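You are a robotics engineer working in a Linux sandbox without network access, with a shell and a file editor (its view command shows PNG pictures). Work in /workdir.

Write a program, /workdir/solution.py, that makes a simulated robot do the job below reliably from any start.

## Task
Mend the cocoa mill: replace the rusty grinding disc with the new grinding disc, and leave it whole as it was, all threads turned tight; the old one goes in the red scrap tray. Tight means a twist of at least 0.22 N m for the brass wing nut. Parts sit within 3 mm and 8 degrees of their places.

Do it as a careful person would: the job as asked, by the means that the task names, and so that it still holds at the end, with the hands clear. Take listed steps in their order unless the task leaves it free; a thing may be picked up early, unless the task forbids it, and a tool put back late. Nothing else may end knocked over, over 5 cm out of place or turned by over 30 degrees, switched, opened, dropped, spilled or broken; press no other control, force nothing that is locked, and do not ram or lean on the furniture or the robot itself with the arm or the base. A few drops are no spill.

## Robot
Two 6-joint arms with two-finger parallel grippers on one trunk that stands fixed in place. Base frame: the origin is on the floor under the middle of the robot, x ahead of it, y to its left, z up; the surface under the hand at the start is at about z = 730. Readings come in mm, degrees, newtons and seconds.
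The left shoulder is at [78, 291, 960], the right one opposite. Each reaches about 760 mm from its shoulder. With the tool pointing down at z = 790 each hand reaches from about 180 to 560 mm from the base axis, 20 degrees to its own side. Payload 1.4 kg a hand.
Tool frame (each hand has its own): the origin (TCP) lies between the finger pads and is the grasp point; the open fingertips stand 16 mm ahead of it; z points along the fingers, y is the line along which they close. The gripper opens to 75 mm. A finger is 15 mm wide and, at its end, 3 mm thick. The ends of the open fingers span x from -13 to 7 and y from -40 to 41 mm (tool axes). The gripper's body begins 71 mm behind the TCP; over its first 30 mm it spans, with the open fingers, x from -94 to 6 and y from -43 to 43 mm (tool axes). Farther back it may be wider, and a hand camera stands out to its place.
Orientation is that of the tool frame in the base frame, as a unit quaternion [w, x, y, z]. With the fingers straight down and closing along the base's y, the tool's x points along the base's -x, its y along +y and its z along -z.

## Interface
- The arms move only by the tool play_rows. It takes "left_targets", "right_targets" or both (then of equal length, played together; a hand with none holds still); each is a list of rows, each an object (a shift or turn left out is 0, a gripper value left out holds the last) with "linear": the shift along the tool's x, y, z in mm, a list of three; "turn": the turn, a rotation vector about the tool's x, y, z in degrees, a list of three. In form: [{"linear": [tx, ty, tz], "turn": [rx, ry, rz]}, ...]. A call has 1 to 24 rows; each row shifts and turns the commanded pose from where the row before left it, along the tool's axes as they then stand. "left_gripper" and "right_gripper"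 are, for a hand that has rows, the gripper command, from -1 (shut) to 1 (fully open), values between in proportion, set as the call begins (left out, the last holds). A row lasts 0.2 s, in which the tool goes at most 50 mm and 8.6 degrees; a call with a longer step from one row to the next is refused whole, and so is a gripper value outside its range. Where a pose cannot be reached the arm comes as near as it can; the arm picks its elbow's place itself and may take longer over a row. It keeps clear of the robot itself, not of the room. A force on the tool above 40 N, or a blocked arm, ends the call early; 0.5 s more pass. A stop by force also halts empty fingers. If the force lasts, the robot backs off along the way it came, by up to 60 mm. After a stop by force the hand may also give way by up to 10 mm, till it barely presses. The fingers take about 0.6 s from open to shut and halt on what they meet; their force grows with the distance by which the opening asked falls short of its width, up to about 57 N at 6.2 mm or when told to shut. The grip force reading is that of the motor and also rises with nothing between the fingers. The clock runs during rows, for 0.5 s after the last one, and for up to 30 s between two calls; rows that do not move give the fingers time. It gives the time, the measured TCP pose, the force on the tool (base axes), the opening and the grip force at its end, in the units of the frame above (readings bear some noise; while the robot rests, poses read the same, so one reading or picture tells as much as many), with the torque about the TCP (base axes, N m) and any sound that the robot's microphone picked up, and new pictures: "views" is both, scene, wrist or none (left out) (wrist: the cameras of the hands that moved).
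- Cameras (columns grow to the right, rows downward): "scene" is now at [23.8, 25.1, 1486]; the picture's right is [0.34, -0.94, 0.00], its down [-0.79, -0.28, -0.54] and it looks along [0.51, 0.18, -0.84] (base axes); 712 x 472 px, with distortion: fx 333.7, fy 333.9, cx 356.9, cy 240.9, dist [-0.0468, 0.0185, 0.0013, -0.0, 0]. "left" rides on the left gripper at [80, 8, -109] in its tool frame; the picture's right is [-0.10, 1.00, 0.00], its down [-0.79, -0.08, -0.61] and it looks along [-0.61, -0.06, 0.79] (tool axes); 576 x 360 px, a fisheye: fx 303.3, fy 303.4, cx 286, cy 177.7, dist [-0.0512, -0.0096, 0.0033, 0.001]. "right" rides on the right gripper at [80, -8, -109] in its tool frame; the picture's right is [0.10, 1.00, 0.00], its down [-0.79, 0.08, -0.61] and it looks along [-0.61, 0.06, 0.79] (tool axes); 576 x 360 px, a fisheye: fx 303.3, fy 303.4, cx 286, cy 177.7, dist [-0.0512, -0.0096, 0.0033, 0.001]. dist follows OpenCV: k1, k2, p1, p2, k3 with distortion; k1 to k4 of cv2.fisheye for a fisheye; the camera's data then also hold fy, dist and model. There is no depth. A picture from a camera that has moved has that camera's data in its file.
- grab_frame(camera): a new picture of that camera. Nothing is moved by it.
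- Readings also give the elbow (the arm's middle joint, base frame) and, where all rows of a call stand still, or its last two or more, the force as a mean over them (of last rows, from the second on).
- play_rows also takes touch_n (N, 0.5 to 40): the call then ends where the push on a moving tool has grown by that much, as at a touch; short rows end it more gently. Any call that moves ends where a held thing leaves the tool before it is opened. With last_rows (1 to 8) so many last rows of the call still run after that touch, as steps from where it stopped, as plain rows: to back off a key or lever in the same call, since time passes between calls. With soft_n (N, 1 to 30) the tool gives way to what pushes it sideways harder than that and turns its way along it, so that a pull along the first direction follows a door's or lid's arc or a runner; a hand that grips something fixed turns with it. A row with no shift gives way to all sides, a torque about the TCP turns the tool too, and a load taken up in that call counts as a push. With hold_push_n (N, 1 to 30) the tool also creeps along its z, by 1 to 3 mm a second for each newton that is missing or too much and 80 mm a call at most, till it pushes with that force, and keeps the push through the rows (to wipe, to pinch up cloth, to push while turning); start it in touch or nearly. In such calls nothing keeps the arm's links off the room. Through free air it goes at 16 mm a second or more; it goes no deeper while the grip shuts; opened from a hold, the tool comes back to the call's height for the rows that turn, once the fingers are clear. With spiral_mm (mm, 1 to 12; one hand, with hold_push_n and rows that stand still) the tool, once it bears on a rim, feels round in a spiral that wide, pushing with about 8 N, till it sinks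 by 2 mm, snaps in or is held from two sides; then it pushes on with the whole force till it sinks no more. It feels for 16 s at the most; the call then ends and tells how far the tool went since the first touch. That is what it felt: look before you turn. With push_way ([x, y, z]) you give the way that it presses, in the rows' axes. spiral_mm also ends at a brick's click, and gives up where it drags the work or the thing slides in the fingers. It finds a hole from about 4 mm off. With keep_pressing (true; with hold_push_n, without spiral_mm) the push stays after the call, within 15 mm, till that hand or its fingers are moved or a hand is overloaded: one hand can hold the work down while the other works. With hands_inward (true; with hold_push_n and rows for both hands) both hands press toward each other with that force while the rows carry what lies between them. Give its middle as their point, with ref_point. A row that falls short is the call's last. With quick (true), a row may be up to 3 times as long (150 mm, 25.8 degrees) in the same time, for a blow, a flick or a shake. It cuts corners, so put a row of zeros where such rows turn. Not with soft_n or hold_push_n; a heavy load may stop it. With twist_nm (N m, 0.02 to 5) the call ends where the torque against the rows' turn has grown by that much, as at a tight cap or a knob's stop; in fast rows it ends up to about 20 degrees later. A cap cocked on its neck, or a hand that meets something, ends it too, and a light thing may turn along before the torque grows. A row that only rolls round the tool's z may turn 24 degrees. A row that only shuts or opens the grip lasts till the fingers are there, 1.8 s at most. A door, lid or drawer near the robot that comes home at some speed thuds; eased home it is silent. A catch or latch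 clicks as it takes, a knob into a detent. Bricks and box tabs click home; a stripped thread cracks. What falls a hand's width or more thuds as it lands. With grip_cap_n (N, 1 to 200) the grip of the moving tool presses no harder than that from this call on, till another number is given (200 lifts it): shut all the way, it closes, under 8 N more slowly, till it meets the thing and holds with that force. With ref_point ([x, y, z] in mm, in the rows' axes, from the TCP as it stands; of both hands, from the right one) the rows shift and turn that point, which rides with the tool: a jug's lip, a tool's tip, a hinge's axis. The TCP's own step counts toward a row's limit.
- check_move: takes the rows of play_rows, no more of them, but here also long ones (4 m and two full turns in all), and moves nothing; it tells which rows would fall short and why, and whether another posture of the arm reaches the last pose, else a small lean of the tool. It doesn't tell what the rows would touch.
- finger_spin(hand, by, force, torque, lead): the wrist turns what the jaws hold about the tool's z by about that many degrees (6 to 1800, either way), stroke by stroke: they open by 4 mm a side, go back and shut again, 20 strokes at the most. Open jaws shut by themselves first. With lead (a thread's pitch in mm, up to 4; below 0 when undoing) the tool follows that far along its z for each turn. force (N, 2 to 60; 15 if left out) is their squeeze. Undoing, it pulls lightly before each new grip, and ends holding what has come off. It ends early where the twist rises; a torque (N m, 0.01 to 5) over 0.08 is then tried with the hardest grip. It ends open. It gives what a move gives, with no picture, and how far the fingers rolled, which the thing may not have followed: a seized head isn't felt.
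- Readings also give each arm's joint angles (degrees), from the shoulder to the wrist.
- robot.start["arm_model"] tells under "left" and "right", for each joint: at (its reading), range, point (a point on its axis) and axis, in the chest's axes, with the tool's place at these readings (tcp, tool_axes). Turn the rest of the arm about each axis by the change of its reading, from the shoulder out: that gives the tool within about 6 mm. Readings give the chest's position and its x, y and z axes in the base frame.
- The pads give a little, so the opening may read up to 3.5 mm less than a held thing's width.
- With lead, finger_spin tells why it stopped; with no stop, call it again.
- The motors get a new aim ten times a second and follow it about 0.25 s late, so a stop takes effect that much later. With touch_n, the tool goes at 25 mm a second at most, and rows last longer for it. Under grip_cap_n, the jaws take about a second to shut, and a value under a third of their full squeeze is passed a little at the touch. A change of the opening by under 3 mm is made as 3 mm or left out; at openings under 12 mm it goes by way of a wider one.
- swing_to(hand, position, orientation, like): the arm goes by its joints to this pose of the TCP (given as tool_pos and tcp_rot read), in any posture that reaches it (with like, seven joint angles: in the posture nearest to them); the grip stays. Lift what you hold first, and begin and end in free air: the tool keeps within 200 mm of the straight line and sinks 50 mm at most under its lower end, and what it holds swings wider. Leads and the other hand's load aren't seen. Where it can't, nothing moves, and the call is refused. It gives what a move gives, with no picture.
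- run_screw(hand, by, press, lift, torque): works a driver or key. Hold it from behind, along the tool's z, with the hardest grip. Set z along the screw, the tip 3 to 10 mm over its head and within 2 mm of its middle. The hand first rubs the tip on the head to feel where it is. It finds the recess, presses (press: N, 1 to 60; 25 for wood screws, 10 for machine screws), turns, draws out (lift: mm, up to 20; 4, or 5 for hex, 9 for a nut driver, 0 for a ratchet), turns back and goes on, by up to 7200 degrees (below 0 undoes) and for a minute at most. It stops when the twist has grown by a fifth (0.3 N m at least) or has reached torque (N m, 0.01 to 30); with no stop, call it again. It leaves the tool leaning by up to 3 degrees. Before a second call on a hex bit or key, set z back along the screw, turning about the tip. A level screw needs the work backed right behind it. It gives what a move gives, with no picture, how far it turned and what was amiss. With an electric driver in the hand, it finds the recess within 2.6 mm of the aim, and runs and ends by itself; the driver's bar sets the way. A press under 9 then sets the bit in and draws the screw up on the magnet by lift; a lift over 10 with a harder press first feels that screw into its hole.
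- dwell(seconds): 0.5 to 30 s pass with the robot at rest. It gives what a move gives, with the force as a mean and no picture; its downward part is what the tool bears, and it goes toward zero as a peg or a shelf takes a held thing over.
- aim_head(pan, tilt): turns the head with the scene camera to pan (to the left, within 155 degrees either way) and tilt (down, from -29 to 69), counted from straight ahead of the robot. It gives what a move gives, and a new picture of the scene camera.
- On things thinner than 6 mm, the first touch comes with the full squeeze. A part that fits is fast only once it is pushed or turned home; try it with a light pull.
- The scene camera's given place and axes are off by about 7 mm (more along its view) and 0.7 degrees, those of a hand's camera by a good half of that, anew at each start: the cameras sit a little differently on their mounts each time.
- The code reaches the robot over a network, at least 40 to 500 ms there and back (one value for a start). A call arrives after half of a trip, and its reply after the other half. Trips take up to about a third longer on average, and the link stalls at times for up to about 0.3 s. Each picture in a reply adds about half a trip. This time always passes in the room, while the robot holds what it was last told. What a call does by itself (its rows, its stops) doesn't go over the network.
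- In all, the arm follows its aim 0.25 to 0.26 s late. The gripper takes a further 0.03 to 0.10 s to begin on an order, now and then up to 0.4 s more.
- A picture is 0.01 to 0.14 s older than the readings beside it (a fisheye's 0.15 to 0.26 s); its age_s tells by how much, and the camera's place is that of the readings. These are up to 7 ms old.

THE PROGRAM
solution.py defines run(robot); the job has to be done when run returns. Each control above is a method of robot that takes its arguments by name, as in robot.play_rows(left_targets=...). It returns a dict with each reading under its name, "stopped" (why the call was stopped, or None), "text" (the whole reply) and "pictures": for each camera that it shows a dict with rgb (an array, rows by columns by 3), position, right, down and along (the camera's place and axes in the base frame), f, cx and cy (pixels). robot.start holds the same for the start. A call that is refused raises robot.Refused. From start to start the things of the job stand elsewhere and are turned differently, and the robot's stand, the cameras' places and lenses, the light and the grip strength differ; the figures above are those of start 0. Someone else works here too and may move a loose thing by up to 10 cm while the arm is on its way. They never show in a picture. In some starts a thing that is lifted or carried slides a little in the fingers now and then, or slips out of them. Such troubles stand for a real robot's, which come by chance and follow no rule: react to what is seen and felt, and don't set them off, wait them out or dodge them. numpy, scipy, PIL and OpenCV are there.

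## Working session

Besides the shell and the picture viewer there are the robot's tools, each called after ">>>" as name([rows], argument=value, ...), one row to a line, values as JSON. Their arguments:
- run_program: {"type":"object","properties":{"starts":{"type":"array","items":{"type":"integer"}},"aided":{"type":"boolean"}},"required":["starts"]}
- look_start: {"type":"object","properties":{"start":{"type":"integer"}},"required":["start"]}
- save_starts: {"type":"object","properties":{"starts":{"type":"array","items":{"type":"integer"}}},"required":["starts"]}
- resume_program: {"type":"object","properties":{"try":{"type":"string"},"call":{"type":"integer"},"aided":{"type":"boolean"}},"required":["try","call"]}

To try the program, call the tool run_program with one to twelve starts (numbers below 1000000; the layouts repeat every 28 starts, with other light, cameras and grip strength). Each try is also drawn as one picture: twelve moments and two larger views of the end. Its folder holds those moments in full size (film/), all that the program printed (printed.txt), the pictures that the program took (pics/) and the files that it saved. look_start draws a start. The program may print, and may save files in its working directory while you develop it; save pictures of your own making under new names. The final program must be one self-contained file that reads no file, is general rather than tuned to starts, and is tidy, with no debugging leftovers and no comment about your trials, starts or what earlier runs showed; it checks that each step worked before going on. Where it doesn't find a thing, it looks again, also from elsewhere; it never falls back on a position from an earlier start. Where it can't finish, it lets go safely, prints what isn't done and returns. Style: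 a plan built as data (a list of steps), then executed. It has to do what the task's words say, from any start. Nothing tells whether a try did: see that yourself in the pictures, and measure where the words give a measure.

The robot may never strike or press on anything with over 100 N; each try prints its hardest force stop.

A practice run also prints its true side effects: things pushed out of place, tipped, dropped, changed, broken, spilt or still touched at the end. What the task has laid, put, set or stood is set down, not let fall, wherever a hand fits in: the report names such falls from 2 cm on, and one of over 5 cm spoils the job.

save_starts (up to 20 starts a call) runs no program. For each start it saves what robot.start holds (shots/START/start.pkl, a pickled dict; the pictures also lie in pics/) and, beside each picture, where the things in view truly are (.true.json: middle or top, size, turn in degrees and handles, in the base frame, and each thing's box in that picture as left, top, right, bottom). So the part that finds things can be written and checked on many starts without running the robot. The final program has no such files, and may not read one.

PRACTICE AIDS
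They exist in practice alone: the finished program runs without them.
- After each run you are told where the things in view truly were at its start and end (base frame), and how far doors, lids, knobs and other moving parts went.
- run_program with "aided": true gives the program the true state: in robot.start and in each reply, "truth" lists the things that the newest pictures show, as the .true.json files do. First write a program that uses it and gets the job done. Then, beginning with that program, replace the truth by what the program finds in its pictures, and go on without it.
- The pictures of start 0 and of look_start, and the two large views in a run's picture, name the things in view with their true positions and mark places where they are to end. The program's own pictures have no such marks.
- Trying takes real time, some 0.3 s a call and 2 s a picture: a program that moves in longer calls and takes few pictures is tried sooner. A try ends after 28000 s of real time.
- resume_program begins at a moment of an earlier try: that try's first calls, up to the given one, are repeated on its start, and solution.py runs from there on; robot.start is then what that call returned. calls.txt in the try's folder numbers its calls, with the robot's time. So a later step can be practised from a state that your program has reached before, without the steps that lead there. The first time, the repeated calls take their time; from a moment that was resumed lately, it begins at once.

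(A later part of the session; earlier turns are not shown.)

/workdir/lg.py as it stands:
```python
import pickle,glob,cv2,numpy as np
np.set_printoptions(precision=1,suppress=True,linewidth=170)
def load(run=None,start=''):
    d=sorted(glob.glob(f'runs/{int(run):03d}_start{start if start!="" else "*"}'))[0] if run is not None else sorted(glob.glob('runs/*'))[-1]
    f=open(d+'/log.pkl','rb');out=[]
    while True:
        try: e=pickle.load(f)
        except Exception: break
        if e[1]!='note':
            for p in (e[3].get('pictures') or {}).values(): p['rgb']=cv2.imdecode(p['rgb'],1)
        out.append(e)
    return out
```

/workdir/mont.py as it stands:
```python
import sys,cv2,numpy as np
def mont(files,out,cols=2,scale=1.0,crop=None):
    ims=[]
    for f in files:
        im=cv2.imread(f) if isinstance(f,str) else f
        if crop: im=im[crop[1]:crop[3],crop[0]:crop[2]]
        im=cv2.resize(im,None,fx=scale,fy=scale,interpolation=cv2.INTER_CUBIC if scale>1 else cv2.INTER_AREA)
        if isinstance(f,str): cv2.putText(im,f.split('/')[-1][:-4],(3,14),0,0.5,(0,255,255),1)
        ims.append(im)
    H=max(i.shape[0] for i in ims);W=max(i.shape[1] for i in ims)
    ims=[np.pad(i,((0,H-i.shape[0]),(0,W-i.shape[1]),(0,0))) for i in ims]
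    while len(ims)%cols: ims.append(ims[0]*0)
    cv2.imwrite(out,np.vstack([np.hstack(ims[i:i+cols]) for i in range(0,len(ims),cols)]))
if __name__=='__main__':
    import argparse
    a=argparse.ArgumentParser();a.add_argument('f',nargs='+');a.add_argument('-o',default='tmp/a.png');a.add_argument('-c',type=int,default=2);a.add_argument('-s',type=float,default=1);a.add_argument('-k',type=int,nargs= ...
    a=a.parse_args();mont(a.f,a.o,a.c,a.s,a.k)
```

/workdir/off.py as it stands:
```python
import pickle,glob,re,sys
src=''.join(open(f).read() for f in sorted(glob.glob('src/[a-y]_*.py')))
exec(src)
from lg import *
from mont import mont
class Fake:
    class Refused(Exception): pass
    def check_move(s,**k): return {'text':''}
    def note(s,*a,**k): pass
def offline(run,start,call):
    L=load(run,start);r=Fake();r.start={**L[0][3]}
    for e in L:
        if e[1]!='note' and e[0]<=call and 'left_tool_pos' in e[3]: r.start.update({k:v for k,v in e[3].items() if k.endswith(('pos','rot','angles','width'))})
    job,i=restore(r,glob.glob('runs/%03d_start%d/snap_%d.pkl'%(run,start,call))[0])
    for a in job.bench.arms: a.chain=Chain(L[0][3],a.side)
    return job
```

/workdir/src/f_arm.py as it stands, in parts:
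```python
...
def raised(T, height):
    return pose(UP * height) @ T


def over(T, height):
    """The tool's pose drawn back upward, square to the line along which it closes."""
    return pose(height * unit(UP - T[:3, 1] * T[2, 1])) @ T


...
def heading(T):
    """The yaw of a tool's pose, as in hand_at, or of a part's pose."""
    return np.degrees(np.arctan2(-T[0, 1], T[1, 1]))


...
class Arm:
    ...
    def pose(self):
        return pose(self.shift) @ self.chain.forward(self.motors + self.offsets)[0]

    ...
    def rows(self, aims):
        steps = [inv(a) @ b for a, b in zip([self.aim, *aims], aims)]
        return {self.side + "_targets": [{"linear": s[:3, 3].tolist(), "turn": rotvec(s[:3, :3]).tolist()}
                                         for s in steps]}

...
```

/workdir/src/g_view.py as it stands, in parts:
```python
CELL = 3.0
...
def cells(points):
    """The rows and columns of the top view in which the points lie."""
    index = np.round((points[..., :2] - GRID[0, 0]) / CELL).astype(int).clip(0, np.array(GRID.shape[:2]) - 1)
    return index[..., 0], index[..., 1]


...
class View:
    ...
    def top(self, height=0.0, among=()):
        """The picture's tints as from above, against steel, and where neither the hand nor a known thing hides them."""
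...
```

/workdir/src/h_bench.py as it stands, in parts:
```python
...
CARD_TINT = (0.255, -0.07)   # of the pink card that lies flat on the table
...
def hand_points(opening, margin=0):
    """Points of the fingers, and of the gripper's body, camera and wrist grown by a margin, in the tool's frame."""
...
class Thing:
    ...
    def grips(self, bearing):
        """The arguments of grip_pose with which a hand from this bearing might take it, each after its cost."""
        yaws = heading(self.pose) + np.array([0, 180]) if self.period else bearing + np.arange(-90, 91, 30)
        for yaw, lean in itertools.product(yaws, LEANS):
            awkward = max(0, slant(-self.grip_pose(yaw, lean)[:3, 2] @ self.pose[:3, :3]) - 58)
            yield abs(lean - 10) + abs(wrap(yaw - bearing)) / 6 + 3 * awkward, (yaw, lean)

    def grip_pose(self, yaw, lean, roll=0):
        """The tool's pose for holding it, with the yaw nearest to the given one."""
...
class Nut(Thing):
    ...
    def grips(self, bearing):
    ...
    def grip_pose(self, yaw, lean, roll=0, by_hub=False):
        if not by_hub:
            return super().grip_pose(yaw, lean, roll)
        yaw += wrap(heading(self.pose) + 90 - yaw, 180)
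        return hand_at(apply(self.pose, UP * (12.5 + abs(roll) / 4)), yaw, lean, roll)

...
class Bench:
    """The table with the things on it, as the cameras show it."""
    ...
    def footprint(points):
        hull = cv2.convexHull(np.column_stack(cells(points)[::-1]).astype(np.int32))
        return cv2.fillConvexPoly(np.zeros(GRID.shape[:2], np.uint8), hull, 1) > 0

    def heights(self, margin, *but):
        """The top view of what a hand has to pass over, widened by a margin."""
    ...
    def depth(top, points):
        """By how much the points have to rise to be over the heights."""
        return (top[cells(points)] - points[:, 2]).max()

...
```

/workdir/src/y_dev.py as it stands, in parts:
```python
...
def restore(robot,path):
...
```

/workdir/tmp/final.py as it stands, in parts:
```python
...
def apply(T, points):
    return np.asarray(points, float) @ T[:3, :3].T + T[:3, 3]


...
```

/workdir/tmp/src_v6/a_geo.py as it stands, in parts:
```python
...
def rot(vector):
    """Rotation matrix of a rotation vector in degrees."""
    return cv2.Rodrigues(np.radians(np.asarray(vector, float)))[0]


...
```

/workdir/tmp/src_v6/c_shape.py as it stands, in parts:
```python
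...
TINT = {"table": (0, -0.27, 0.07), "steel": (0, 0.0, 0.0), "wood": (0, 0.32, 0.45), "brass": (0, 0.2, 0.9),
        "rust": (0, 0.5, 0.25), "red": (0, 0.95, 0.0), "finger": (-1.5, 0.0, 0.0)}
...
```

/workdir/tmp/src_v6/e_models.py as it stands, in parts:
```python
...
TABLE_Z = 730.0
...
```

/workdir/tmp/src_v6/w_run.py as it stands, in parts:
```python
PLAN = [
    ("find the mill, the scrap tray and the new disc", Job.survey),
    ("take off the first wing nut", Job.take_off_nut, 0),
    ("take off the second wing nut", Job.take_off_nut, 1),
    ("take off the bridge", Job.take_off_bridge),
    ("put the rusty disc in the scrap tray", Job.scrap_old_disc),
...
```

View /workdir/tmp/a.png

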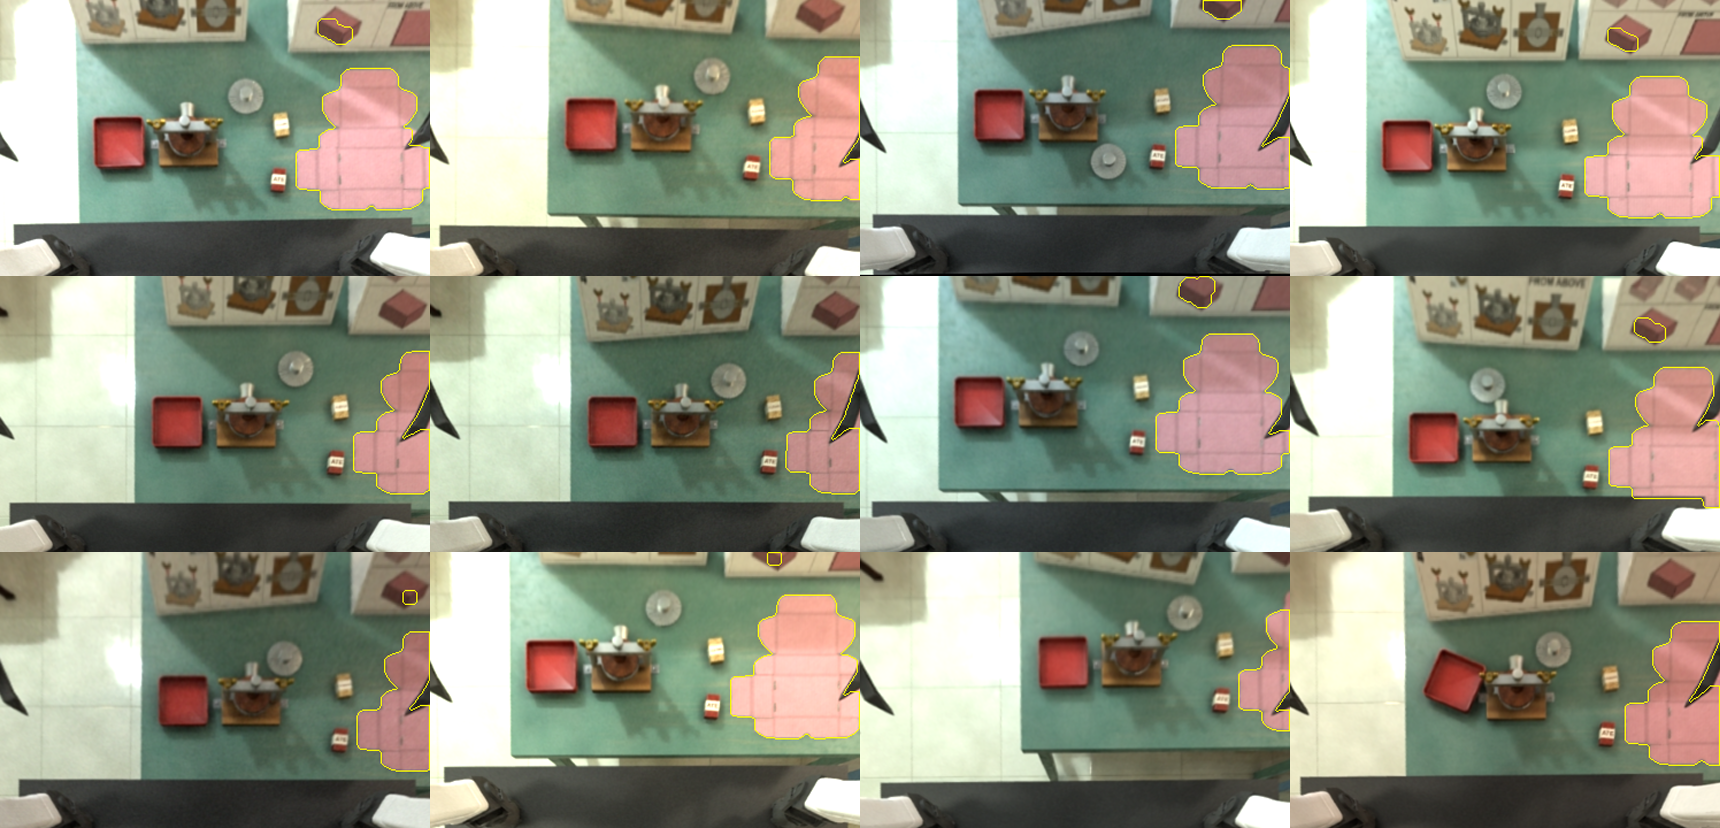

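```bash
cd /workdir && nproc && cat > t41.py <<'E'
import os
os.environ['OMP_NUM_THREADS']=os.environ['OPENBLAS_NUM_THREADS']='1'
from off import *
import multiprocessing as mp,time
cv2.setNumThreads(1)
_print=print
def print(*a,**k): pass
class Done(Exception): pass
charts={d:(tint,shown) for d,M,tint,shown,rgb in pickle.load(open('tmp/charts.pkl','rb'))}
def first(d):
    return pickle.load(open(d+'/log.pkl','rb'))[3]
def bench_at(d,step):
    snaps={pickle.load(open(f,'rb'))['i']:f for f in glob.glob(d+'/snap_*.pkl')}
    if step not in snaps or step+1 not in snaps and step!=7: return None
    r=Fake();r.start=first(d)
    for p in r.start['pictures'].values(): p['rgb']=cv2.imdecode(p['rgb'],1)
    job,i=restore(r,snaps[step]);b=job.bench
    tint,shown=charts[d]
    b.card=ndimage.binary_dilation(ndimage.binary_opening(shown&(np.linalg.norm(tint-CARD_TINT,axis=-1)<0.13),np.ones((9,9))),iterations=2)
    bare=ndimage.binary_closing(shown&(np.linalg.norm(tint-TINT['table'][1:],axis=-1)<0.13))
    b.bare=bare|b.bare
    for t in b.things:
        if not t.mounted and t is not b.mill: b.bare&=~b.footprint(apply(t.pose,t.points))
    b.chart=lambda:None
    return job
def trial(job,step,T):
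    b=job.bench;thing={5:b.new,6:b.bridge,7:b.nuts[0],8:b.nuts[1]}[step]
    keep,bare=thing.pose,b.bare
    b.bare=(bare|ndimage.binary_dilation(b.footprint(apply(keep,thing.points)),iterations=2))&~b.footprint(apply(T,thing.points))
    thing.pose=T;thing.failed=[];results=[]
    def route(*a,**k):
        r=Bench.route(b,*a,**k);results.append((r is not None,k.get('any_grasp',False)));return r
    b.route=route
    def stop(*a): raise Done
    job.hands.approach=stop
    try: PLAN[step][1](job,*PLAN[step][2:])
    except Done: out='detour' if results[-1][1] else 'direct'
    except Trouble as e: out='none'
    thing.pose,b.bare=keep,bare
    return out
def work(arg):
    d,step,n=arg;job=bench_at(d,step)
    if job is None: return []
    b=job.bench;thing={5:b.new,6:b.bridge,7:b.nuts[0],8:b.nuts[1]}[step]
    rng=np.random.default_rng(int(d.split('start')[1])*10+step);out=[]
    free=(b.bare|ndimage.binary_dilation(b.footprint(apply(thing.pose,thing.points)),iterations=2))&(b.heights(0,thing)<=TABLE_Z)
    room=ndimage.distance_transform_edt(free)*CELL
    for _ in range(400):
        T=pose(thing.pose[:3,3]+rot((0,0,rng.uniform(0,360)))[:,0]*rng.uniform(50,100),(0,0,heading(thing.pose)+rng.uniform(-45,45)))
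        if room[b.footprint(apply(T,thing.points))].min()<9: continue
        t=time.time();r=trial(job,step,T);out.append((d,step,T,r,time.time()-t))
        if len(out)>=n: break
    return out
if __name__=='__main__':
    ds=[d for d in charts if d[5:8] in('039','040','030')]
    args=[(d,s,int(sys.argv[1])) for d in ds for s in(5,6,7,8)]
    with mp.Pool(int(sys.argv[2])) as p: R=sum(p.map(work,args,1),[])
    pickle.dump(R,open('tmp/mc.pkl','wb'))
    import collections
    for s in(5,6,7,8): _print(s,collections.Counter(r[3] for r in R if r[1]==s),'%.1f s'%max(r[4] for r in R if r[1]==s))
    for r in R:
        if r[3]=='none': _print(r[0][5:],r[1],r[2][:2,3],'%.0f'%heading(r[2]))
E
time timeout 560 python3 t41.py 4 $(nproc)
```

```text
2
 take 533 bridge left swivel 28 (10,) [312.5 223.6 730. ] 
 take 533 bridge left swivel 32 (10,) [290.6 198.6 730. ] 
 take 533 bridge left swivel 44 (10,) [296.  184.7 730. ] 
 take 533 bridge left swivel 43 (10,) [363.6 127.1 730. ] 
 take 780 second wing nut right swivel 16 (10,) [ 536.5 -158.1  730. ] 
 take 780 second wing nut right swivel 22 (10,) [ 396.3 -144.   730. ] 
 take 780 second wing nut right swivel 23 (32,) [ 503.3 -113.9  730. ] 
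 take 780 second wing nut right swivel 27 (10,) [ 389.2 -139.6  730. ] 
 take 390 new disc right swivel 0 (24,) [ 619.3 -228.3  730. ] 
 take 390 new disc right swivel 0 (17,) [ 587.4 -244.9  730. ] 
 take 390 new disc right swivel 0 (17,) [ 584.5 -230.4  730. ] 
 take 390 new disc right swivel 0 (24,) [ 630.  -218.4  730. ] 
 take 455 bridge right swivel 38 (10,) [ 323.5 -159.3  730. ] 
 take 455 bridge right swivel 109 (10,) [ 438. -208.  730.] 
 take 455 bridge right swivel 91 (10,) [ 292.6 -166.6  730. ] 
 take 455 bridge right swivel 60 (10,) [ 426.3 -176.3  730. ] 
 take 698 second wing nut right swivel -17 (17,) [322.6 -28.  730. ] 
 take 698 second wing nut right swivel -39 (24,) [ 357.  -154.6  730. ] 
 take 698 second wing nut right swivel -26 (-12,) [247.1 -37.5 730. ] 
 take 698 second wing nut right swivel -54 (10,) [ 375.4 -166.   730. ] 
 take 449 first wing nut left swivel 15 (-12,) [250.2  15.3 730. ] 
 take 449 first wing nut left swivel -27 (10,) [338.5 -83.  730. ] 
 take 449 first wing nut left swivel 1 (10,) [282.7 -29.5 730. ] 
 take 449 first wing nut left swivel 8 (0,) [253.   25.4 730. ] 
 take 396 new disc left swivel 0 (17,) [550.1  77.5 730. ] 
 take 396 new disc right swivel 0 (10,) [489.2 -55.9 730. ] 
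 take 396 new disc right swivel 0 (10,) [502.3 -67.3 730. ] 
 take 396 new disc left swivel 0 (17,) [548.6  95.  730. ] 
 take 483 first wing nut left swivel -8 (10,) [507.8 229.5 730. ] 
 take 483 first wing nut left swivel -6 (32,) [590.3 185.4 730. ] 
 take 483 first wing nut left swivel 13 (10,) [502.6 230.9 730. ] 
 take 446 first wing nut right swivel -63 (0,) [ 438.2 -251.6  730. ] 
 take 446 first wing nut right swivel 3 (10,) [ 446.9 -232.3  730. ] 
 take 446 first wing nut right swivel -8 (10,) [ 479.7 -207.6  730. ] 
 take 446 first wing nut right swivel -1 (17,) [ 321.5 -177.1  730. ] 
 take 357 new disc right swivel 0 (24,) [555.4 -50.9 730. ] 
 take 357 new disc right swivel 0 (10,) [ 530.5 -216.8  730. ] 
 take 357 new disc right swivel 0 (10,) [ 472.6 -123.9  730. ] 
 take 357 new disc right swivel 0 (24,) [557.5 -26.8 730. ] 
 take 409 bridge right swivel -112 (10,) [ 374.8 -161.7  730. ] 
 take 409 bridge left swivel -49 (10,) [282.1 -98.6 730. ] 
 take 409 bridge right swivel -100 (10,) [ 395.1 -145.3  730. ] 
 take 409 bridge right swivel 57 (10,) [ 410.2 -165.3  730. ] 
 take 645 second wing nut right swivel 71 (10, 0, 1) [261.4 -34.3 730. ] 
 take 645 second wing nut right swivel 34 (10,) [281.5 141.3 730. ] 
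 take 645 second wing nut right swivel 13 (10,) [254.5 -29.5 730. ] 
 take 645 second wing nut left swivel -114 (10,) [261. 105. 730.] 
 take 388 bridge left swivel -16 (10,) [ 335.  -111.4  730. ] 
 take 388 bridge left swivel -65 (10,) [395.4 -72.7 730. ] 
 take 388 bridge left swivel -26 (10,) [ 319.2 -113.8  730. ] 
 take 388 bridge left swivel -90 (10,) [378.5 -88.7 730. ] 
 take 434 first wing nut left swivel 88 (10,) [309.2 -46.8 730. ] 
 take 434 first wing nut left swivel -2 (-12,) [259.7  79.8 730. ] 
 take 434 first wing nut left swivel 84 (17,) [372.  -34.6 730. ] 
 take 434 first wing nut left swivel -3 (10,) [290.9  79.1 730. ] 
 take 598 second wing nut left swivel 69 (10,) [327.1  61.9 730. ] 
 take 598 second wing nut left swivel 31 (0,) [287.6 174.1 730. ] 
 take 598 second wing nut left swivel 18 (0,) [289.9 177.9 730. ] 
 take 598 second wing nut left swivel -1 (10,) [286.1  48.3 730. ] 
 take 335 new disc right swivel 0 (10,) [ 503.6 -222.3  730. ] 
 take 335 new disc right swivel -30 (10,) [ 514.5 -265.9  730. ] 
 take 335 new disc right swivel 0 (10,) [ 458.  -260.3  730. ] 
 take 335 new disc right swivel 0 (10,) [ 505.9 -224.5  730. ] 
 take 432 first wing nut left swivel -20 (24,) [508.   68.9 730. ] 
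 take 432 first wing nut right swivel -26 (24,) [510.8  -5.5 730. ] 
 take 432 first wing nut left swivel -27 (17,) [474.5 -16.3 730. ] 
 take 432 first wing nut left swivel -14 (32,) [521.5  49.4 730. ] 
 take 340 new disc right swivel 0 (17,) [ 586.6 -270.7  730. ] 
 take 340 new disc right swivel 0 (24,) [ 622.9 -309.5  730. ] 
 take 340 new disc right swivel 0 (24,) [ 614.  -164.2  730. ] 
 take 340 new disc right swivel 0 (17,) [ 575.3 -137.8  730. ] 
 take 458 first wing nut left swivel 16 (10,) [290.5 -20.5 730. ] 
 take 458 first wing nut left swivel 36 (-12,) [256.7  25.3 730. ] 
 take 458 first wing nut left swivel -26 (10,) [306.6 108.9 730. ] 
 take 458 first wing nut left swivel -46 (17,) [358.6  96.5 730. ] 
 take 338 new disc left swivel 0 (17,) [536.5 100.7 730. ] 
 take 338 new disc left swivel 0 (24,) [547.4  71.8 730. ] 
 take 338 new disc right swivel 0 (17,) [530.9  -8.1 730. ] 
 take 338 new disc right swivel 0 (17,) [517.6 -23.6 730. ] 
 take 428 first wing nut left swivel -29 (10,) [463.5 219.7 730. ] 
 take 428 first wing nut left swivel 1 (10,) [505.5 216.3 730. ] 
 take 428 first wing nut left swivel 36 (24,) [479.9 230.2 730. ] 
 take 428 first wing nut left swivel -9 (10,) [471.1  72.  730. ] 
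 take 320 new disc right swivel 0 (17,) [ 584.4 -289.1  730. ] 
 take 320 new disc right swivel 0 (17,) [ 592.7 -189.   730. ] 
 take 320 new disc right swivel 0 (10,) [ 479.1 -248.1  730. ] 
 take 320 new disc right swivel 0 (17,) [ 577.3 -282.3  730. ] 
 take 447 first wing nut right swivel -17 (10,) [ 474.3 -243.7  730. ] 
 take 447 first wing nut right swivel 53 (10,) [ 487.3 -219.   730. ] 
 take 447 first wing nut right swivel 70 (10,) [ 340.3 -297.9  730. ] 
 take 447 first wing nut right swivel 81 (10, 0, 1) [ 485.3 -285.4  730. ] 
 take 348 new disc right swivel 0 (17,) [ 591.1 -141.9  730. ] 
 take 348 new disc right swivel 0 (17,) [513.5 -70.2 730. ] 
 take 348 new disc right swivel 0 (32,) [599.4 -36.7 730. ] 
 take 348 new disc right swivel 0 (24,) [ 604.4 -157.7  730. ] 
 take 416 bridge left swivel -21 (10,) [303.3 218.6 730. ] 
 take 416 bridge left swivel 63 (0,) [273.1 135.4 730. ] 
 take 416 bridge left swivel 35 (0,) [263.  227.2 730. ] 
 take 416 bridge left swivel 7 (0,) [270.7 231.9 730. ] 
 take 665 second wing nut right swivel 15 (10,) [397.2 -87.3 730. ] 
 take 665 second wing nut right swivel -43 (10,) [312.8  16.8 730. ] 
 take 665 second wing nut right swivel 6 (17, 12, 0) [417.7 -42.8 730. ] 
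 take 665 second wing nut right swivel 8 (10,) [341.   13.4 730. ] 
 take 331 new disc right swivel 0 (17,) [ 569.8 -212.8  730. ] 
 take 331 new disc right swivel 0 (17,) [ 543.2 -125.9  730. ] 
 take 331 new disc right swivel 0 (17,) [ 550.9 -114.3  730. ] 
 take 331 new disc right swivel 0 (24,) [ 580.2 -141.   730. ] 
 take 411 bridge right swivel -10 (0,) [ 250.4 -173.   730. ] 
 take 411 bridge right swivel -45 (0,) [ 268.5 -124.9  730. ] 
 take 411 bridge right swivel -30 (0,) [ 210.  -234.7  730. ] 
 take 411 bridge right swivel 40 (10,) [ 323.8 -275.1  730. ] 
 take 311 new disc right swivel -30 (10,) [ 562.3 -231.9  730. ] 
 take 311 new disc right swivel 0 (10,) [ 534.5 -239.5  730. ] 
 take 311 new disc right swivel 0 (17,) [551.  -79.7 730. ] 
 take 311 new disc right swivel -30 (17,) [ 580.6 -223.   730. ] 
 take 369 bridge left swivel -93 (24,) [229.1 -46.8 730. ] 
 take 369 bridge right swivel 53 (10,) [ 350.1 -177.5  730. ] 
 take 369 bridge left swivel -39 (24,) [ 329.3 -179.   730. ] 
 take 369 bridge left swivel -113 (17,) [226.2 -43.3 730. ] 
 take 338 new disc right swivel 0 (32,) [559.7 -97.5 730. ] 
 take 338 new disc right swivel 0 (40,) [ 671.  -100.1  730. ] 
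 take 338 new disc right swivel 0 (32,) [ 610.8 -108.5  730. ] 
 take 399 bridge left swivel 71 (0,) [264.6  22.4 730. ] 
 take 399 bridge left swivel 65 (0,) [264.3 143.7 730. ] 
 take 399 bridge left swivel 41 (0,) [280.7   5.6 730. ] 
 take 399 bridge left swivel 46 (0,) [262.5   4.5 730. ] 
 take take 405 new disc right swivel 0 (10,) [ 317.3 -136.1  730. ] 
 take 405 new disc right swivel 0 (10,) [318.8 -40.8 730. ] 
 take 405 new disc right swivel 0 (10,) [302.8 -79.7 730. ] 
 take 405 new disc right swivel 0 (10,) [ 293.6 -115.5  730. ] 
 take 578 first wing nut left swivel -19 (10,) [334.6 130.9 730. ] 
 take 578 first wing nut left swivel 28 (10,) [364.5 100.8 730. ] 
 take 578 first wing nut left swivel -29 (10,) [310.5 -13.1 730. ] 
 take 578 first wing nut left swivel 37 (-12,) [263.7  89.1 730. ] 
 take 498 first wing nut right swivel 104 (17,) [255.5  58.2 730. ] 
 take 498 first wing nut left swivel -7 (10,) [288.7  73.4 730. ] 
 take 498 first wing nut left swivel 9 (0,) [265.4 -24.7 730. ] 
 take 498 first wing nut left swivel -31 (10,) [315.2  66.9 730. ] 
 take 363 new disc right swivel 0 (17,) [ 596.8 -241.7  730. ] 
 take 363 new disc right swivel 0 (32,) [ 614.1 -102.4  730. ] 
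 take 363 new disc right swivel 0 (17,) [ 557.4 -108.6  730. ] 
 take 363 new disc right swivel 0 (10,) [ 529.4 -121.1  730. ] 
 take 408 bridge left swivel 58 (0,) [263.9 135.4 730. ] 
 take 408 bridge left swivel 42 (10,) [311.9 209.1 730. ] 
 take 408 bridge left swivel 50 (0,) [271.1  74.8 730. ] 
 take 408 bridge left swivel 61 (10,) [282.4 202.1 730. ] 
 take 636 second wing nut right swivel -1 (10,) [ 394.  -205.4  730. ] 
 take 636 second wing nut right swivel -40 (10,) [ 418.6 -223.8  730. ] 
 take 636 second wing nut right swivel -23 (10,) [ 305.8 -121.2  730. ] 
 take 636 second wing nut right swivel -36 (10,) [334.3 -63.  730. ] 
 take 441 bridge left swivel 11 (17,) [563.  178.3 730. ] 
 take 441 bridge left swivel 15 (10,) [541.4 191.7 730. ] 
 take 441 bridge left swivel 32 (17,) [555.4 199.7 730. ] 
 take 441 bridge left swivel -20 (10,) [511.2 231.5 730. ] 
 take 656 second wing nut right swivel 57 (10,) [ 275.2 -107.9  730. ] 
 take 656 second wing nut right swivel 33 (10,) [279.3 -36.1 730. ] 
 take 656 second wing nut right swivel 67 (24,) [248.9 -33.  730. ] 
 take 656 second wing nut right swivel 62 (10,) [416.9 -98.6 730. ] 
 take 357 new disc right swivel 0 (24,) [573.5 -55.8 730. ] 
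 take 357 new disc right swivel 0 (17,) [ 568.7 -164.6  730. ] 
 take 357 new disc right swivel 0 (17,) [550.4 -68.9 730. ] 
 take 357 new disc right swivel 0 (17,) [549.  -79.5 730. ] 
 take 406 bridge right swivel 41 (17,) [ 578.2 -253.2  730. ] 
 take 406 bridge right swivel 89 (10,) [ 481.6 -209.9  730. ] 
 take 406 bridge right swivel 46 (10,) [ 556. -271.  730.] 
 take 406 bridge right swivel 54 (10,) [ 518.9 -307.6  730. ] 
 take 652 second wing nut right swivel -2 (10,) [ 299.4 -132.   730. ] 
 take 652 second wing nut right swivel -12 (-12,) [215. -30. 730.] 
 take 652 second wing nut right swivel 23 (0,) [ 217.6 -113.7  730. ] 
 take 652 second wing nut right swivel -24 (10,) [296.9  20.5 730. ] 
 take 458 first wing nut left swivel 94 (-12,) [208.4 -60.4 730. ] 
 take 458 first wing nut left swivel -38 (10,) [243.5  27.9 730. ] 
 take 458 first wing nut left swivel -22 (10,) [228.5 -52.7 730. ] 
 take 342 new disc right swivel 0 (24,) [578.8 -93.8 730. ] 
 take 342 new disc left swivel -30 (40,) [628.8  67.  730. ] 
 take 342 new disc right swivel 0 (24,) [546.8 -75.8 730. ] 
 take 385 bridge right swivel -18 (32,) [ 544.1 -131.2  730. ] 
 take 385 bridge right swivel -51 (17,) [474.5 -28.8 730. ] 
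 take 385 bridge right swivel -48 (10,) [458.3 -56.2 730. ] 
 take 385 bridge right swivel -38 (32,) [530.5 -26.7 730. ] 
 take 596 second wing nut right swivel 12 (0,) [ 266.3 -225.2  730. ] 
 take 596 second wing nut right swivel 37 (10,) [ 417.2 -248.8  730. ] 
 take 596 second wing nut right swivel 30 (10,) [ 408.5 -193.3  730. ] 
 take 596 second wing nut right swivel -22 (10,) [ 401.8 -192.3  730. ] 
 take 413 bridge left swivel 3 (10,) [288.6 116.1 730. ] 
 take 413 bridge left swivel 7 (10,) [357.5 207.5 730. ] 
 take 413 bridge left swivel -12 (10,) [322.6 216.2 730. ] 
 take 413 bridge left swivel 43 (0,) [257.3 185.9 730. ] 
 take 628 second wing nut right swivel 14 (24,) [394.2 -94.4 730. ] 
 take 628 second wing nut right swivel -0 (0,) [ 287.7 -143.3  730. ] 
 take 628 second wing nut right swivel 128 (0,) [264.2 -59.3 730. ] 
 take 628 second wing nut right swivel 7 (10,) [ 336.6 -138.   730. ] 
 take 387 bridge left swivel -119 (10,) [243.6 -53.8 730. ] 
 take 387 bridge left swivel -64 (17,) [ 282.2 -165.7  730. ] 
 take 387 bridge left swivel -90 (17,) [253.8 -69.2 730. ] 
 take 387 bridge left swivel -103 (17,) [242.4 -77.7 730. ] 
 take 600 second wing nut right swivel -13 (10,) [ 339.2 -163.8  730. ] 
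 take 600 second wing nut right swivel 53 (10,) [ 452.1 -138.9  730. ] 
 take 600 second wing nut right swivel -8 (10,) [ 450.5 -157.6  730. ] 
 take 600 second wing nut right swivel 31 (10,) [ 479.8 -156.9  730. ] 
 take 404 bridge right swivel -39 (0,) [ 278.2 -133.6  730. ] 
 take 404 bridge right swivel -36 (0,) [ 265.2 -130.2  730. ] 
 take 404 bridge right swivel -30 (0,) [ 226.2 -180.3  730. ] 
 take 404 bridge right swivel -67 (0,) [ 243.1 -144.8  730. ] 
 take 626 second wing nut right swivel -40 (10, 0, 1) [ 379.1 -295.2  730. ] 
 take 626 second wing nut right swivel -1 (10,) [ 409.  -274.8  730. ] 
 take 626 second wing nut right swivel 21 (-12,) [ 251.8 -253.   730. ] 
 take 626 second wing nut right swivel -64 (0, 0, 1) [ 416.2 -285.3  730. ] 
 take 459 first wing nut left swivel -4 (0,) [254.6  35.6 730. ] 
 take 459 first wing nut left swivel 22 (-12,) [258.3  29.4 730. ] 
 take 459 first wing nut left swivel -23 (10,) [304.4 104.3 730. ] 
 take 459 first wing nut left swivel -15 (10,) [286.6 109.8 730. ] 
 take 454 first wing nut right swivel 25 (10,) [ 322.2 -246.2  730. ] 
 take 454 first wing nut right swivel 34 (24,) [ 422.2 -211.8  730. ] 
 take 454 first wing nut right swivel 7 (10,) [ 314.2 -252.   730. ] 
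 take 454 first wing nut right swivel 50 (10, 0, 1) [ 443.6 -214.3  730. ] 
 take 418 first wing nut left swivel 44 (24,) [551.9  76.8 730. ] 
 take 418 first wing nut left swivel -11 (17,) [517.4  47.5 730. ] 
 take 418 first wing nut left swivel 29 (10,) [547.4 142.1 730. ] 
 take 418 first wing nut left swivel -24 (10,) [516.  179.3 730. ] 
 take 595 second wing nut right swivel 67 (10,) [ 491.  -176.7  730. ] 
 take 595 second wing nut right swivel 23 (10,) [ 463.6 -110.2  730. ] 
 take 595 second wing nut right swivel 44 (10,) [ 478.7 -169.2  730. ] 
 take 595 second wing nut right swivel -11 (17,) [ 348.3 -142.6  730. ] 
 take 442 bridge right swivel -0 (24,) [413.7 -94.6 730. ] 
 take 442 bridge left swivel -78 (17,) [403.6 -94.8 730. ] 
 take 442 bridge left swivel -41 (17,) [ 397.9 -120.8  730. ] 
 take 442 bridge left swivel -83 (10,) [399.5 -69.1 730. ] 
 take 488 first wing nut left swivel 8 (0,) [268.9  89.1 730. ] 
 take 488 first wing nut left swivel 58 (10, 0, 1) [320.9 133.7 730. ] 
 take 488 first wing nut left swivel -8 (10,) [324.3 142.9 730. ] 
 take 488 first wing nut left swivel -11 (10,) [268.2  37.6 730. ] 
 take 659 second wing nut right swivel -64 (32,) [386.8  64.8 730. ] 
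 take 659 second wing nut right swivel 90 (10,) [284.7 105.1 730. ] 
 take 659 second wing nut right swivel -28 (24,) [374.  184.1 730. ] 
 take 659 second wing nut right swivel 84 (10,) [318.1  68.8 730. ] 
 take 340 new disc right swivel 0 (17,) [ 562.5 -134.1  730. ] 
 take 340 new disc right swivel 0 (24,) [ 575.5 -149.6  730. ] 
 take 340 new disc right swivel 0 (24,) [548.9 -24.4 730. ] 
 take 340 new disc right swivel 0 (32,) [595.1 -88.5 730. ] 
 take 438 first wing nut left swivel -15 (10,) [276.5 -80.5 730. ] 
 take 438 first wing nut left swivel 45 (-12,) [251.7 -44.8 730. ] 
 take 438 first wing nut right swivel -22 (10, 0, 1) [ 373.6 -160.   730. ] 
 take 438 first wing nut left swivel 15 (-12,) [246.2 -47.8 730. ] 
 take 436 first wing nut left swivel 4 (10,) [264.7  42.6 730. ] 
 take 436 first wing nut left swivel -120 (0,) [263.7  21.4 730. ] 
 take 436 first wing nut left swivel 66 (10,) [309.6  77.  730. ] 
 take 436 first wing nut left swivel 49 (10,) [307.7  74.3 730. ] 
 take 363 new disc right swivel 0 (32,) [ 641.4 -240.8  730. ] 
 take 363 new disc right swivel 30 (32,) [ 630.1 -220.4  730. ] 
 take 363 new disc right swivel 30 (40,) [ 653.9 -194.3  730. ] 
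 take 363 new disc right swivel 0 (32,) [ 626.6 -350.9  730. ] 
 take 686 second wing nut right swivel -27 (10,) [ 328.4 -136.1  730. ] 
 take 686 second wing nut right swivel -47 (10,) [345.2   4.9 730. ] 
 take 686 second wing nut right swivel -9 (10,) [322.2 -39.7 730. ] 
 take 686 second wing nut right swivel 1 (10,) [ 348.9 -161.1  730. ] 
 take 391 bridge left swivel -7 (10,) [313.3 217.8 730. ] 
 take 391 bridge left swivel -13 (10,) [274.5 211.  730. ] 
 take 391 bridge left swivel 36 (10,) [327.9 201.9 730. ] 
 take 391 bridge left swivel 3 (0,) [271.2 169.4 730. ] 
 take 604 second wing nut right swivel 12 (10,) [ 334.6 -172.5  730. ] 
 take 604 second wing nut right swivel 33 (10,) [ 470.9 -146.2  730. ] 
 take 604 second wing nut right swivel 42 (10,) [ 478.9 -156.2  730. ] 
 take 405 bridge left swivel 53 (0,) [224.2  29.4 730. ] 
 take 405 bridge left swivel -106 (17,) [246.8  93.6 730. ] 
 take 405 bridge left swivel -97 (24,) [226.4 -56.3 730. ] 
 take 405 bridge left swivel -106 (24,) [224.6  58.7 730. ] 
 take 618 second wing nut right swivel -15 (10, 0, 1) [ 358.1 -174.3  730. ] 
 take 618 second wing nut right swivel 86 (24,) [401.2 -53.5 730. ] 
 take 618 second wing nut right swivel -66 (0,) [429.6 -74.  730. ] 
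 take 618 second wing nut right swivel 61 (10,) [275.  -68.7 730. ] 
 take 342 new disc right swivel 0 (17,) [ 566.2 -161.3  730. ] 
 take 342 new disc right swivel 60 (10,) [ 567.1 -121.4  730. ] 
 take 342 new disc right swivel 0 (10,) [ 551.9 -163.6  730. ] 
 take 342 new disc right swivel 0 (10,) [ 553.3 -171.1  730. ] 
 take 650 second wing nut right swivel 5 (10,) [ 386.6 -211.9  730. ] 
 take 650 second wing nut right swivel 23 (24,) [ 388.2 -162.1  730. ] 
 take 650 second wing nut right swivel 48 (24,) [ 383.  -150.4  730. ] 
 take 650 second wing nut right swivel 50 (10,) [ 483.4 -161.8  730. ] 
 take 466 new disc right swivel 0 (10,) [ 350. -193.  730.] 
 take 466 new disc right swivel 0 (10,) [ 332.5 -151.9  730. ] 
 take 466 new disc right swivel 0 (10,) [ 461.2 -200.1  730. ] 
 take 466 new disc right swivel 0 (10,) [ 342.8 -195.6  730. ] 
 take 556 first wing nut left swivel 36 (17,) [393.5 -91.6 730. ] 
 take 556 first wing nut right swivel 33 (10, 0, 1) [320.4 -26.3 730. ] 
 take 556 first wing nut left swivel 25 (17,) [328.5  14.4 730. ] 
 take 556 first wing nut left swivel 47 (17,) [394.5  36.5 730. ] 
 take 326 new disc left swivel 0 (10,) [508.3  91.6 730. ] 
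 take 326 new disc right swivel 0 (24,) [523.8  -8.8 730. ] 
 take 326 new disc right swivel 0 (24,) [521.  -14.8 730. ] 
 take 326 new disc right swivel 0 (17,) [501.6 -29.4 730. ] 
 take 419 bridge left swivel -93 (17,) [231.1 -64.5 730. ] 
 take 419 bridge left swivel -92 (17,) [ 234.5 -113.3  730. ] 
 take 419 bridge right swivel -113 (10,) [ 299.7 -176.5  730. ] 
 take 419 bridge left swivel -45 (17,) [ 265.2 -172.6  730. ] 
 take 642 second wing nut right swivel 72 (10,) [ 440.7 -106.5  730. ] 
 take 642 second wing nut right swivel -82 (10,) [ 311.8 -168.   730. ] 
 take 642 second wing nut right swivel -81 (10,) [ 468.  -145.4  730. ] 
 take 642 second wing nut right swivel 47 (10,) [ 384.7 -189.8  730. ] 
 611 second wing nut right swivel -24 (10,) [ 356.5 -134.2  730. ] 
 take 611 second wing nut right swivel 22 (10,) [478.6 -89.5 730. ] 
 take 611 second wing nut right swivel 23 (17,) [349.2 -79.7 730. ] 
 take 611 second wing nut right swivel 25 (10,) [326.9 -86.5 730. ] 
 take 353 new disc right swivel 0 (17,) [ 566.6 -180.5  730. ] 
 take 353 new disc right swivel 0 (17,) [ 564.  -150.9  730. ] 
 take 353 new disc right swivel 0 (17,) [ 582.3 -184.6  730. ] 
 take 353 new disc right swivel 0 (10,) [ 541.  -205.7  730. ] 
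 take 394 bridge right swivel 68 (10,) [ 299.1 -216.   730. ] 
 take 394 bridge right swivel -7 (10,) [ 281.6 -159.1  730. ] 
 take 394 bridge right swivel -17 (10,) [ 285.4 -136.3  730. ] 
 take 394 bridge right swivel 28 (10,) [ 293.7 -160.5  730. ] 
 take 610 second wing nut right swivel 102 (10,) [287.2  -5.7 730. ] 
 take 610 second wing nut right swivel -16 (10,) [301.7  -4.3 730. ] 
 take 610 second wing nut right swivel -64 (10,) [ 311.8 -191.4  730. ] 
 take 610 second wing nut right swivel -11 (0,) [262.9 -41.3 730. ] 
 take 453 bridge right swivel 103 (10,) [ 352.  -326.3  730. ] 
 take 453 bridge right swivel 88 (10,) [ 375.1 -254.8  730. ] 
 take 453 bridge right swivel 76 (10,) [ 388.8 -328.7  730. ] 
 take 453 bridge right swivel 40 (10,) [ 391.8 -233.5  730. ] 
 take 492 first wing nut right swivel 2 (10,) [ 322.9 -214.9  730. ] 
 take 492 first wing nut right swivel 33 (10,) [ 331.4 -108.5  730. ] 
 take 492 first wing nut right swivel -23 (10,) [ 319.5 -207.8  730. ] 
 take 492 first wing nut right swivel -28 (17,) [ 397.5 -210.   730. ] 
 take 346 new disc right swivel 30 (10,) [264.7 -91.3 730. ] 
 take 346 new disc right swivel 30 (10,) [ 279.  -129.9  730. ] 
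 take 346 new disc right swivel 30 (10,) [ 276.7 -137.2  730. ] 
 take 346 new disc right swivel 30 (10,) [ 285.6 -150.4  730. ] 
 take 436 first wing nut left swivel -15 (10,) [319.7  94.2 730. ] 
 take 436 first wing nut left swivel -3 (10,) [292.6 -60.  730. ] 
 take 436 first wing nut left swivel 2 (10,) [309.  -65.7 730. ] 
 take 436 first wing nut left swivel 19 (10,) [307.3 -75.8 730. ] 
 take 357 new disc right swivel 0 (17,) [534.7 -59.6 730. ] 
 take 357 new disc left swivel 0 (17,) [539.7  66.8 730. ] 
 take 357 new disc right swivel 0 (17,) [522.7 -70.1 730. ] 
 take 357 new disc right swivel 0 (10,) [506.  -77.2 730. ] 
 take 451 first wing nut left swivel -43 (32,) [557.9 222.8 730. ] 
 take 451 first wing nut left swivel 36 (24,) [573.6 151.7 730. ] 
 take 451 first wing nut left swivel -12 (10,) [529.7 191.3 730. ] 
 take 413 bridge right swivel -19 (10,) [302.  -93.2 730. ] 
 take 413 bridge right swivel 10 (10,) [ 281.2 -113.1  730. ] 
 take 413 bridge right swivel 19 (10,) [ 347.5 -216.9  730. ] 
 take 413 bridge right swivel 30 (10,) [ 275.9 -138.2  730. ] 
 take 476 first wing nut left swivel 56 (-12,) [217.7 106.1 730. ] 
 take 476 first wing nut right swivel 95 (32,) [213.3  70.5 730. ] 
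 take 476 first wing nut right swivel 117 (0,) [267.1 183.2 730. ] 
 take 476 first wing nut right swivel 71 (40,) [225. 151. 730.] 
 take 510 bridge left swivel 3 (24,) [328.5  32.4 730. ] 
 take 510 bridge left swivel 11 (24,) [351.6 140.6 730. ] 
 take 510 bridge left swivel 39 (0,) [281.9 128.5 730. ] 
 take 510 bridge left swivel 3 (24,) [373.9 148.4 730. ] 
 take 765 second wing nut right swivel 9 (10,) [ 297.8 -128.1  730. ] 
 take 765 second wing nut right swivel -31 (10,) [370.  -28.7 730. ] 
 take 765 second wing nut right swivel -29 (10,) [358.5  11.9 730. ] 
 take 765 second wing nut right swivel 9 (24,) [387.8  -2.6 730. ] 
 take 474 first wing nut left swivel 20 (10,) [515.3  92.6 730. ] 
 take 474 first wing nut left swivel -28 (17,) [534.9  99.1 730. ] 
 take 474 first wing nut left swivel 39 (10,) [482.7  78.9 730. ] 
 take 474 first wing nut left swivel -12 (10,) [450.4 247.4 730. ] 
5 Counter({'direct': 89, 'none': 2, 'detour': 1}) 4.6 s
6 Counter({'direct': 88, 'detour': 4}) 1.3 s
7 Counter({'direct': 79, 'detour': 10, 'none': 3}) 1.4 s
8 Counter({'direct': 81, 'detour': 6, 'none': 1}) 1.3 s
030_start18 7 [595.6 124.7] -46
030_start20 7 [307.6  31.7] -155
039_start28 5 [648.7  -0.9] 42
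040_start39 5 [683.7 -56.7] -14
040_start43 8 [ 338.5 -176.6] 37
040_start46 7 [580.7 195.5] -44
real	1m7.055s
user	2m10.516s
sys	0m1.098s
```

```bash
cd /workdir && sed -i 's/^def print(\*a,\*\*k): pass$/import off\noff.print=lambda *a,**k:None/' t41.py && cat > t42.py <<'E'
from t41 import *
R=[r for r in pickle.load(open('tmp/mc.pkl','rb')) if r[3]=='none'];ims=[]
for d,step,T,_,_ in R[:8]:
    job=bench_at(d,step);b=job.bench;thing={5:b.new,6:b.bridge,7:b.nuts[0],8:b.nuts[1]}[step]
    b.bare=(b.bare|ndimage.binary_dilation(b.footprint(apply(thing.pose,thing.points)),iterations=2))&~b.footprint(apply(T,thing.points))
    thing.pose=T;top=b.heights(4,thing);rows=[]
    for arm,grip in b.grips(thing,top):
        G=thing.grip_pose(*grip);pts=hand_points(thing.opening-2)
        above=raised(G,max(45,TABLE_Z+115+thing.pinch-G[2,3]))
        dep=max(b.depth(top,apply(P,pts)) for P in(G,over(G,45)));room=min(arm.room(G),arm.room(above))
        P=apply(G,pts);k=(top[cells(P)]-P[:,2]).argmax()
        rows.append((max(dep+1,0)+max(2-room,0),arm.side[0],np.round(grip).astype(int).tolist(),'dep %.0f room %.0f/%.0f at z%.0f'%(dep,arm.room(G),arm.room(above),pts[k,2])))
    print(d[5:],step,T[:2,3],[r[1:] for r in sorted(rows,key=lambda r:r[0])[:2]])
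    im=cv2.applyColorMap(np.clip((top-730)*2.5,0,255).astype(np.uint8),cv2.COLORMAP_JET);im[cells(apply(T,thing.points))]=255
    ims.append(im[::-1,::-1].copy())
mont(ims,'tmp/a.png',3,1.1)
E
python3 t42.py
```

```text
030_start18 7 [595.6 124.7] [('l', [-46, 40, 12, 0], 'dep 6 room 36/33 at z15'), ('l', [-46, 32, 12, 0], 'dep 7 room 31/27 at z15')]
030_start20 7 [307.6  31.7] [('r', [115, 0, -12, 1], 'dep 0 room 41/37 at z15'), ('r', [115, -12, -12, 1], 'dep 1 room 35/31 at z15')]
039_start28 5 [648.7  -0.9] [('l', [-27, 40], 'dep 12 room 13/6 at z-92'), ('r', [27, 40], 'dep -8 room 3/-102 at z15')]
040_start39 5 [683.7 -56.7] [('r', [21, 40], 'dep -8 room -80/-150 at z15'), ('r', [-9, 40], 'dep -8 room -111/-235 at z15')]
040_start43 8 [ 338.5 -176.6] [('r', [307, 0, -12, 1], 'dep 3 room 45/26 at z10'), ('r', [37, -20, -12, 0], 'dep 4 room 34/17 at z15')]
040_start46 7 [580.7 195.5] [('l', [-44, 17, 12, 0], 'dep 6 room 24/19 at z15'), ('l', [-44, 40, 12, 0], 'dep 6 room 39/37 at z15')]
```

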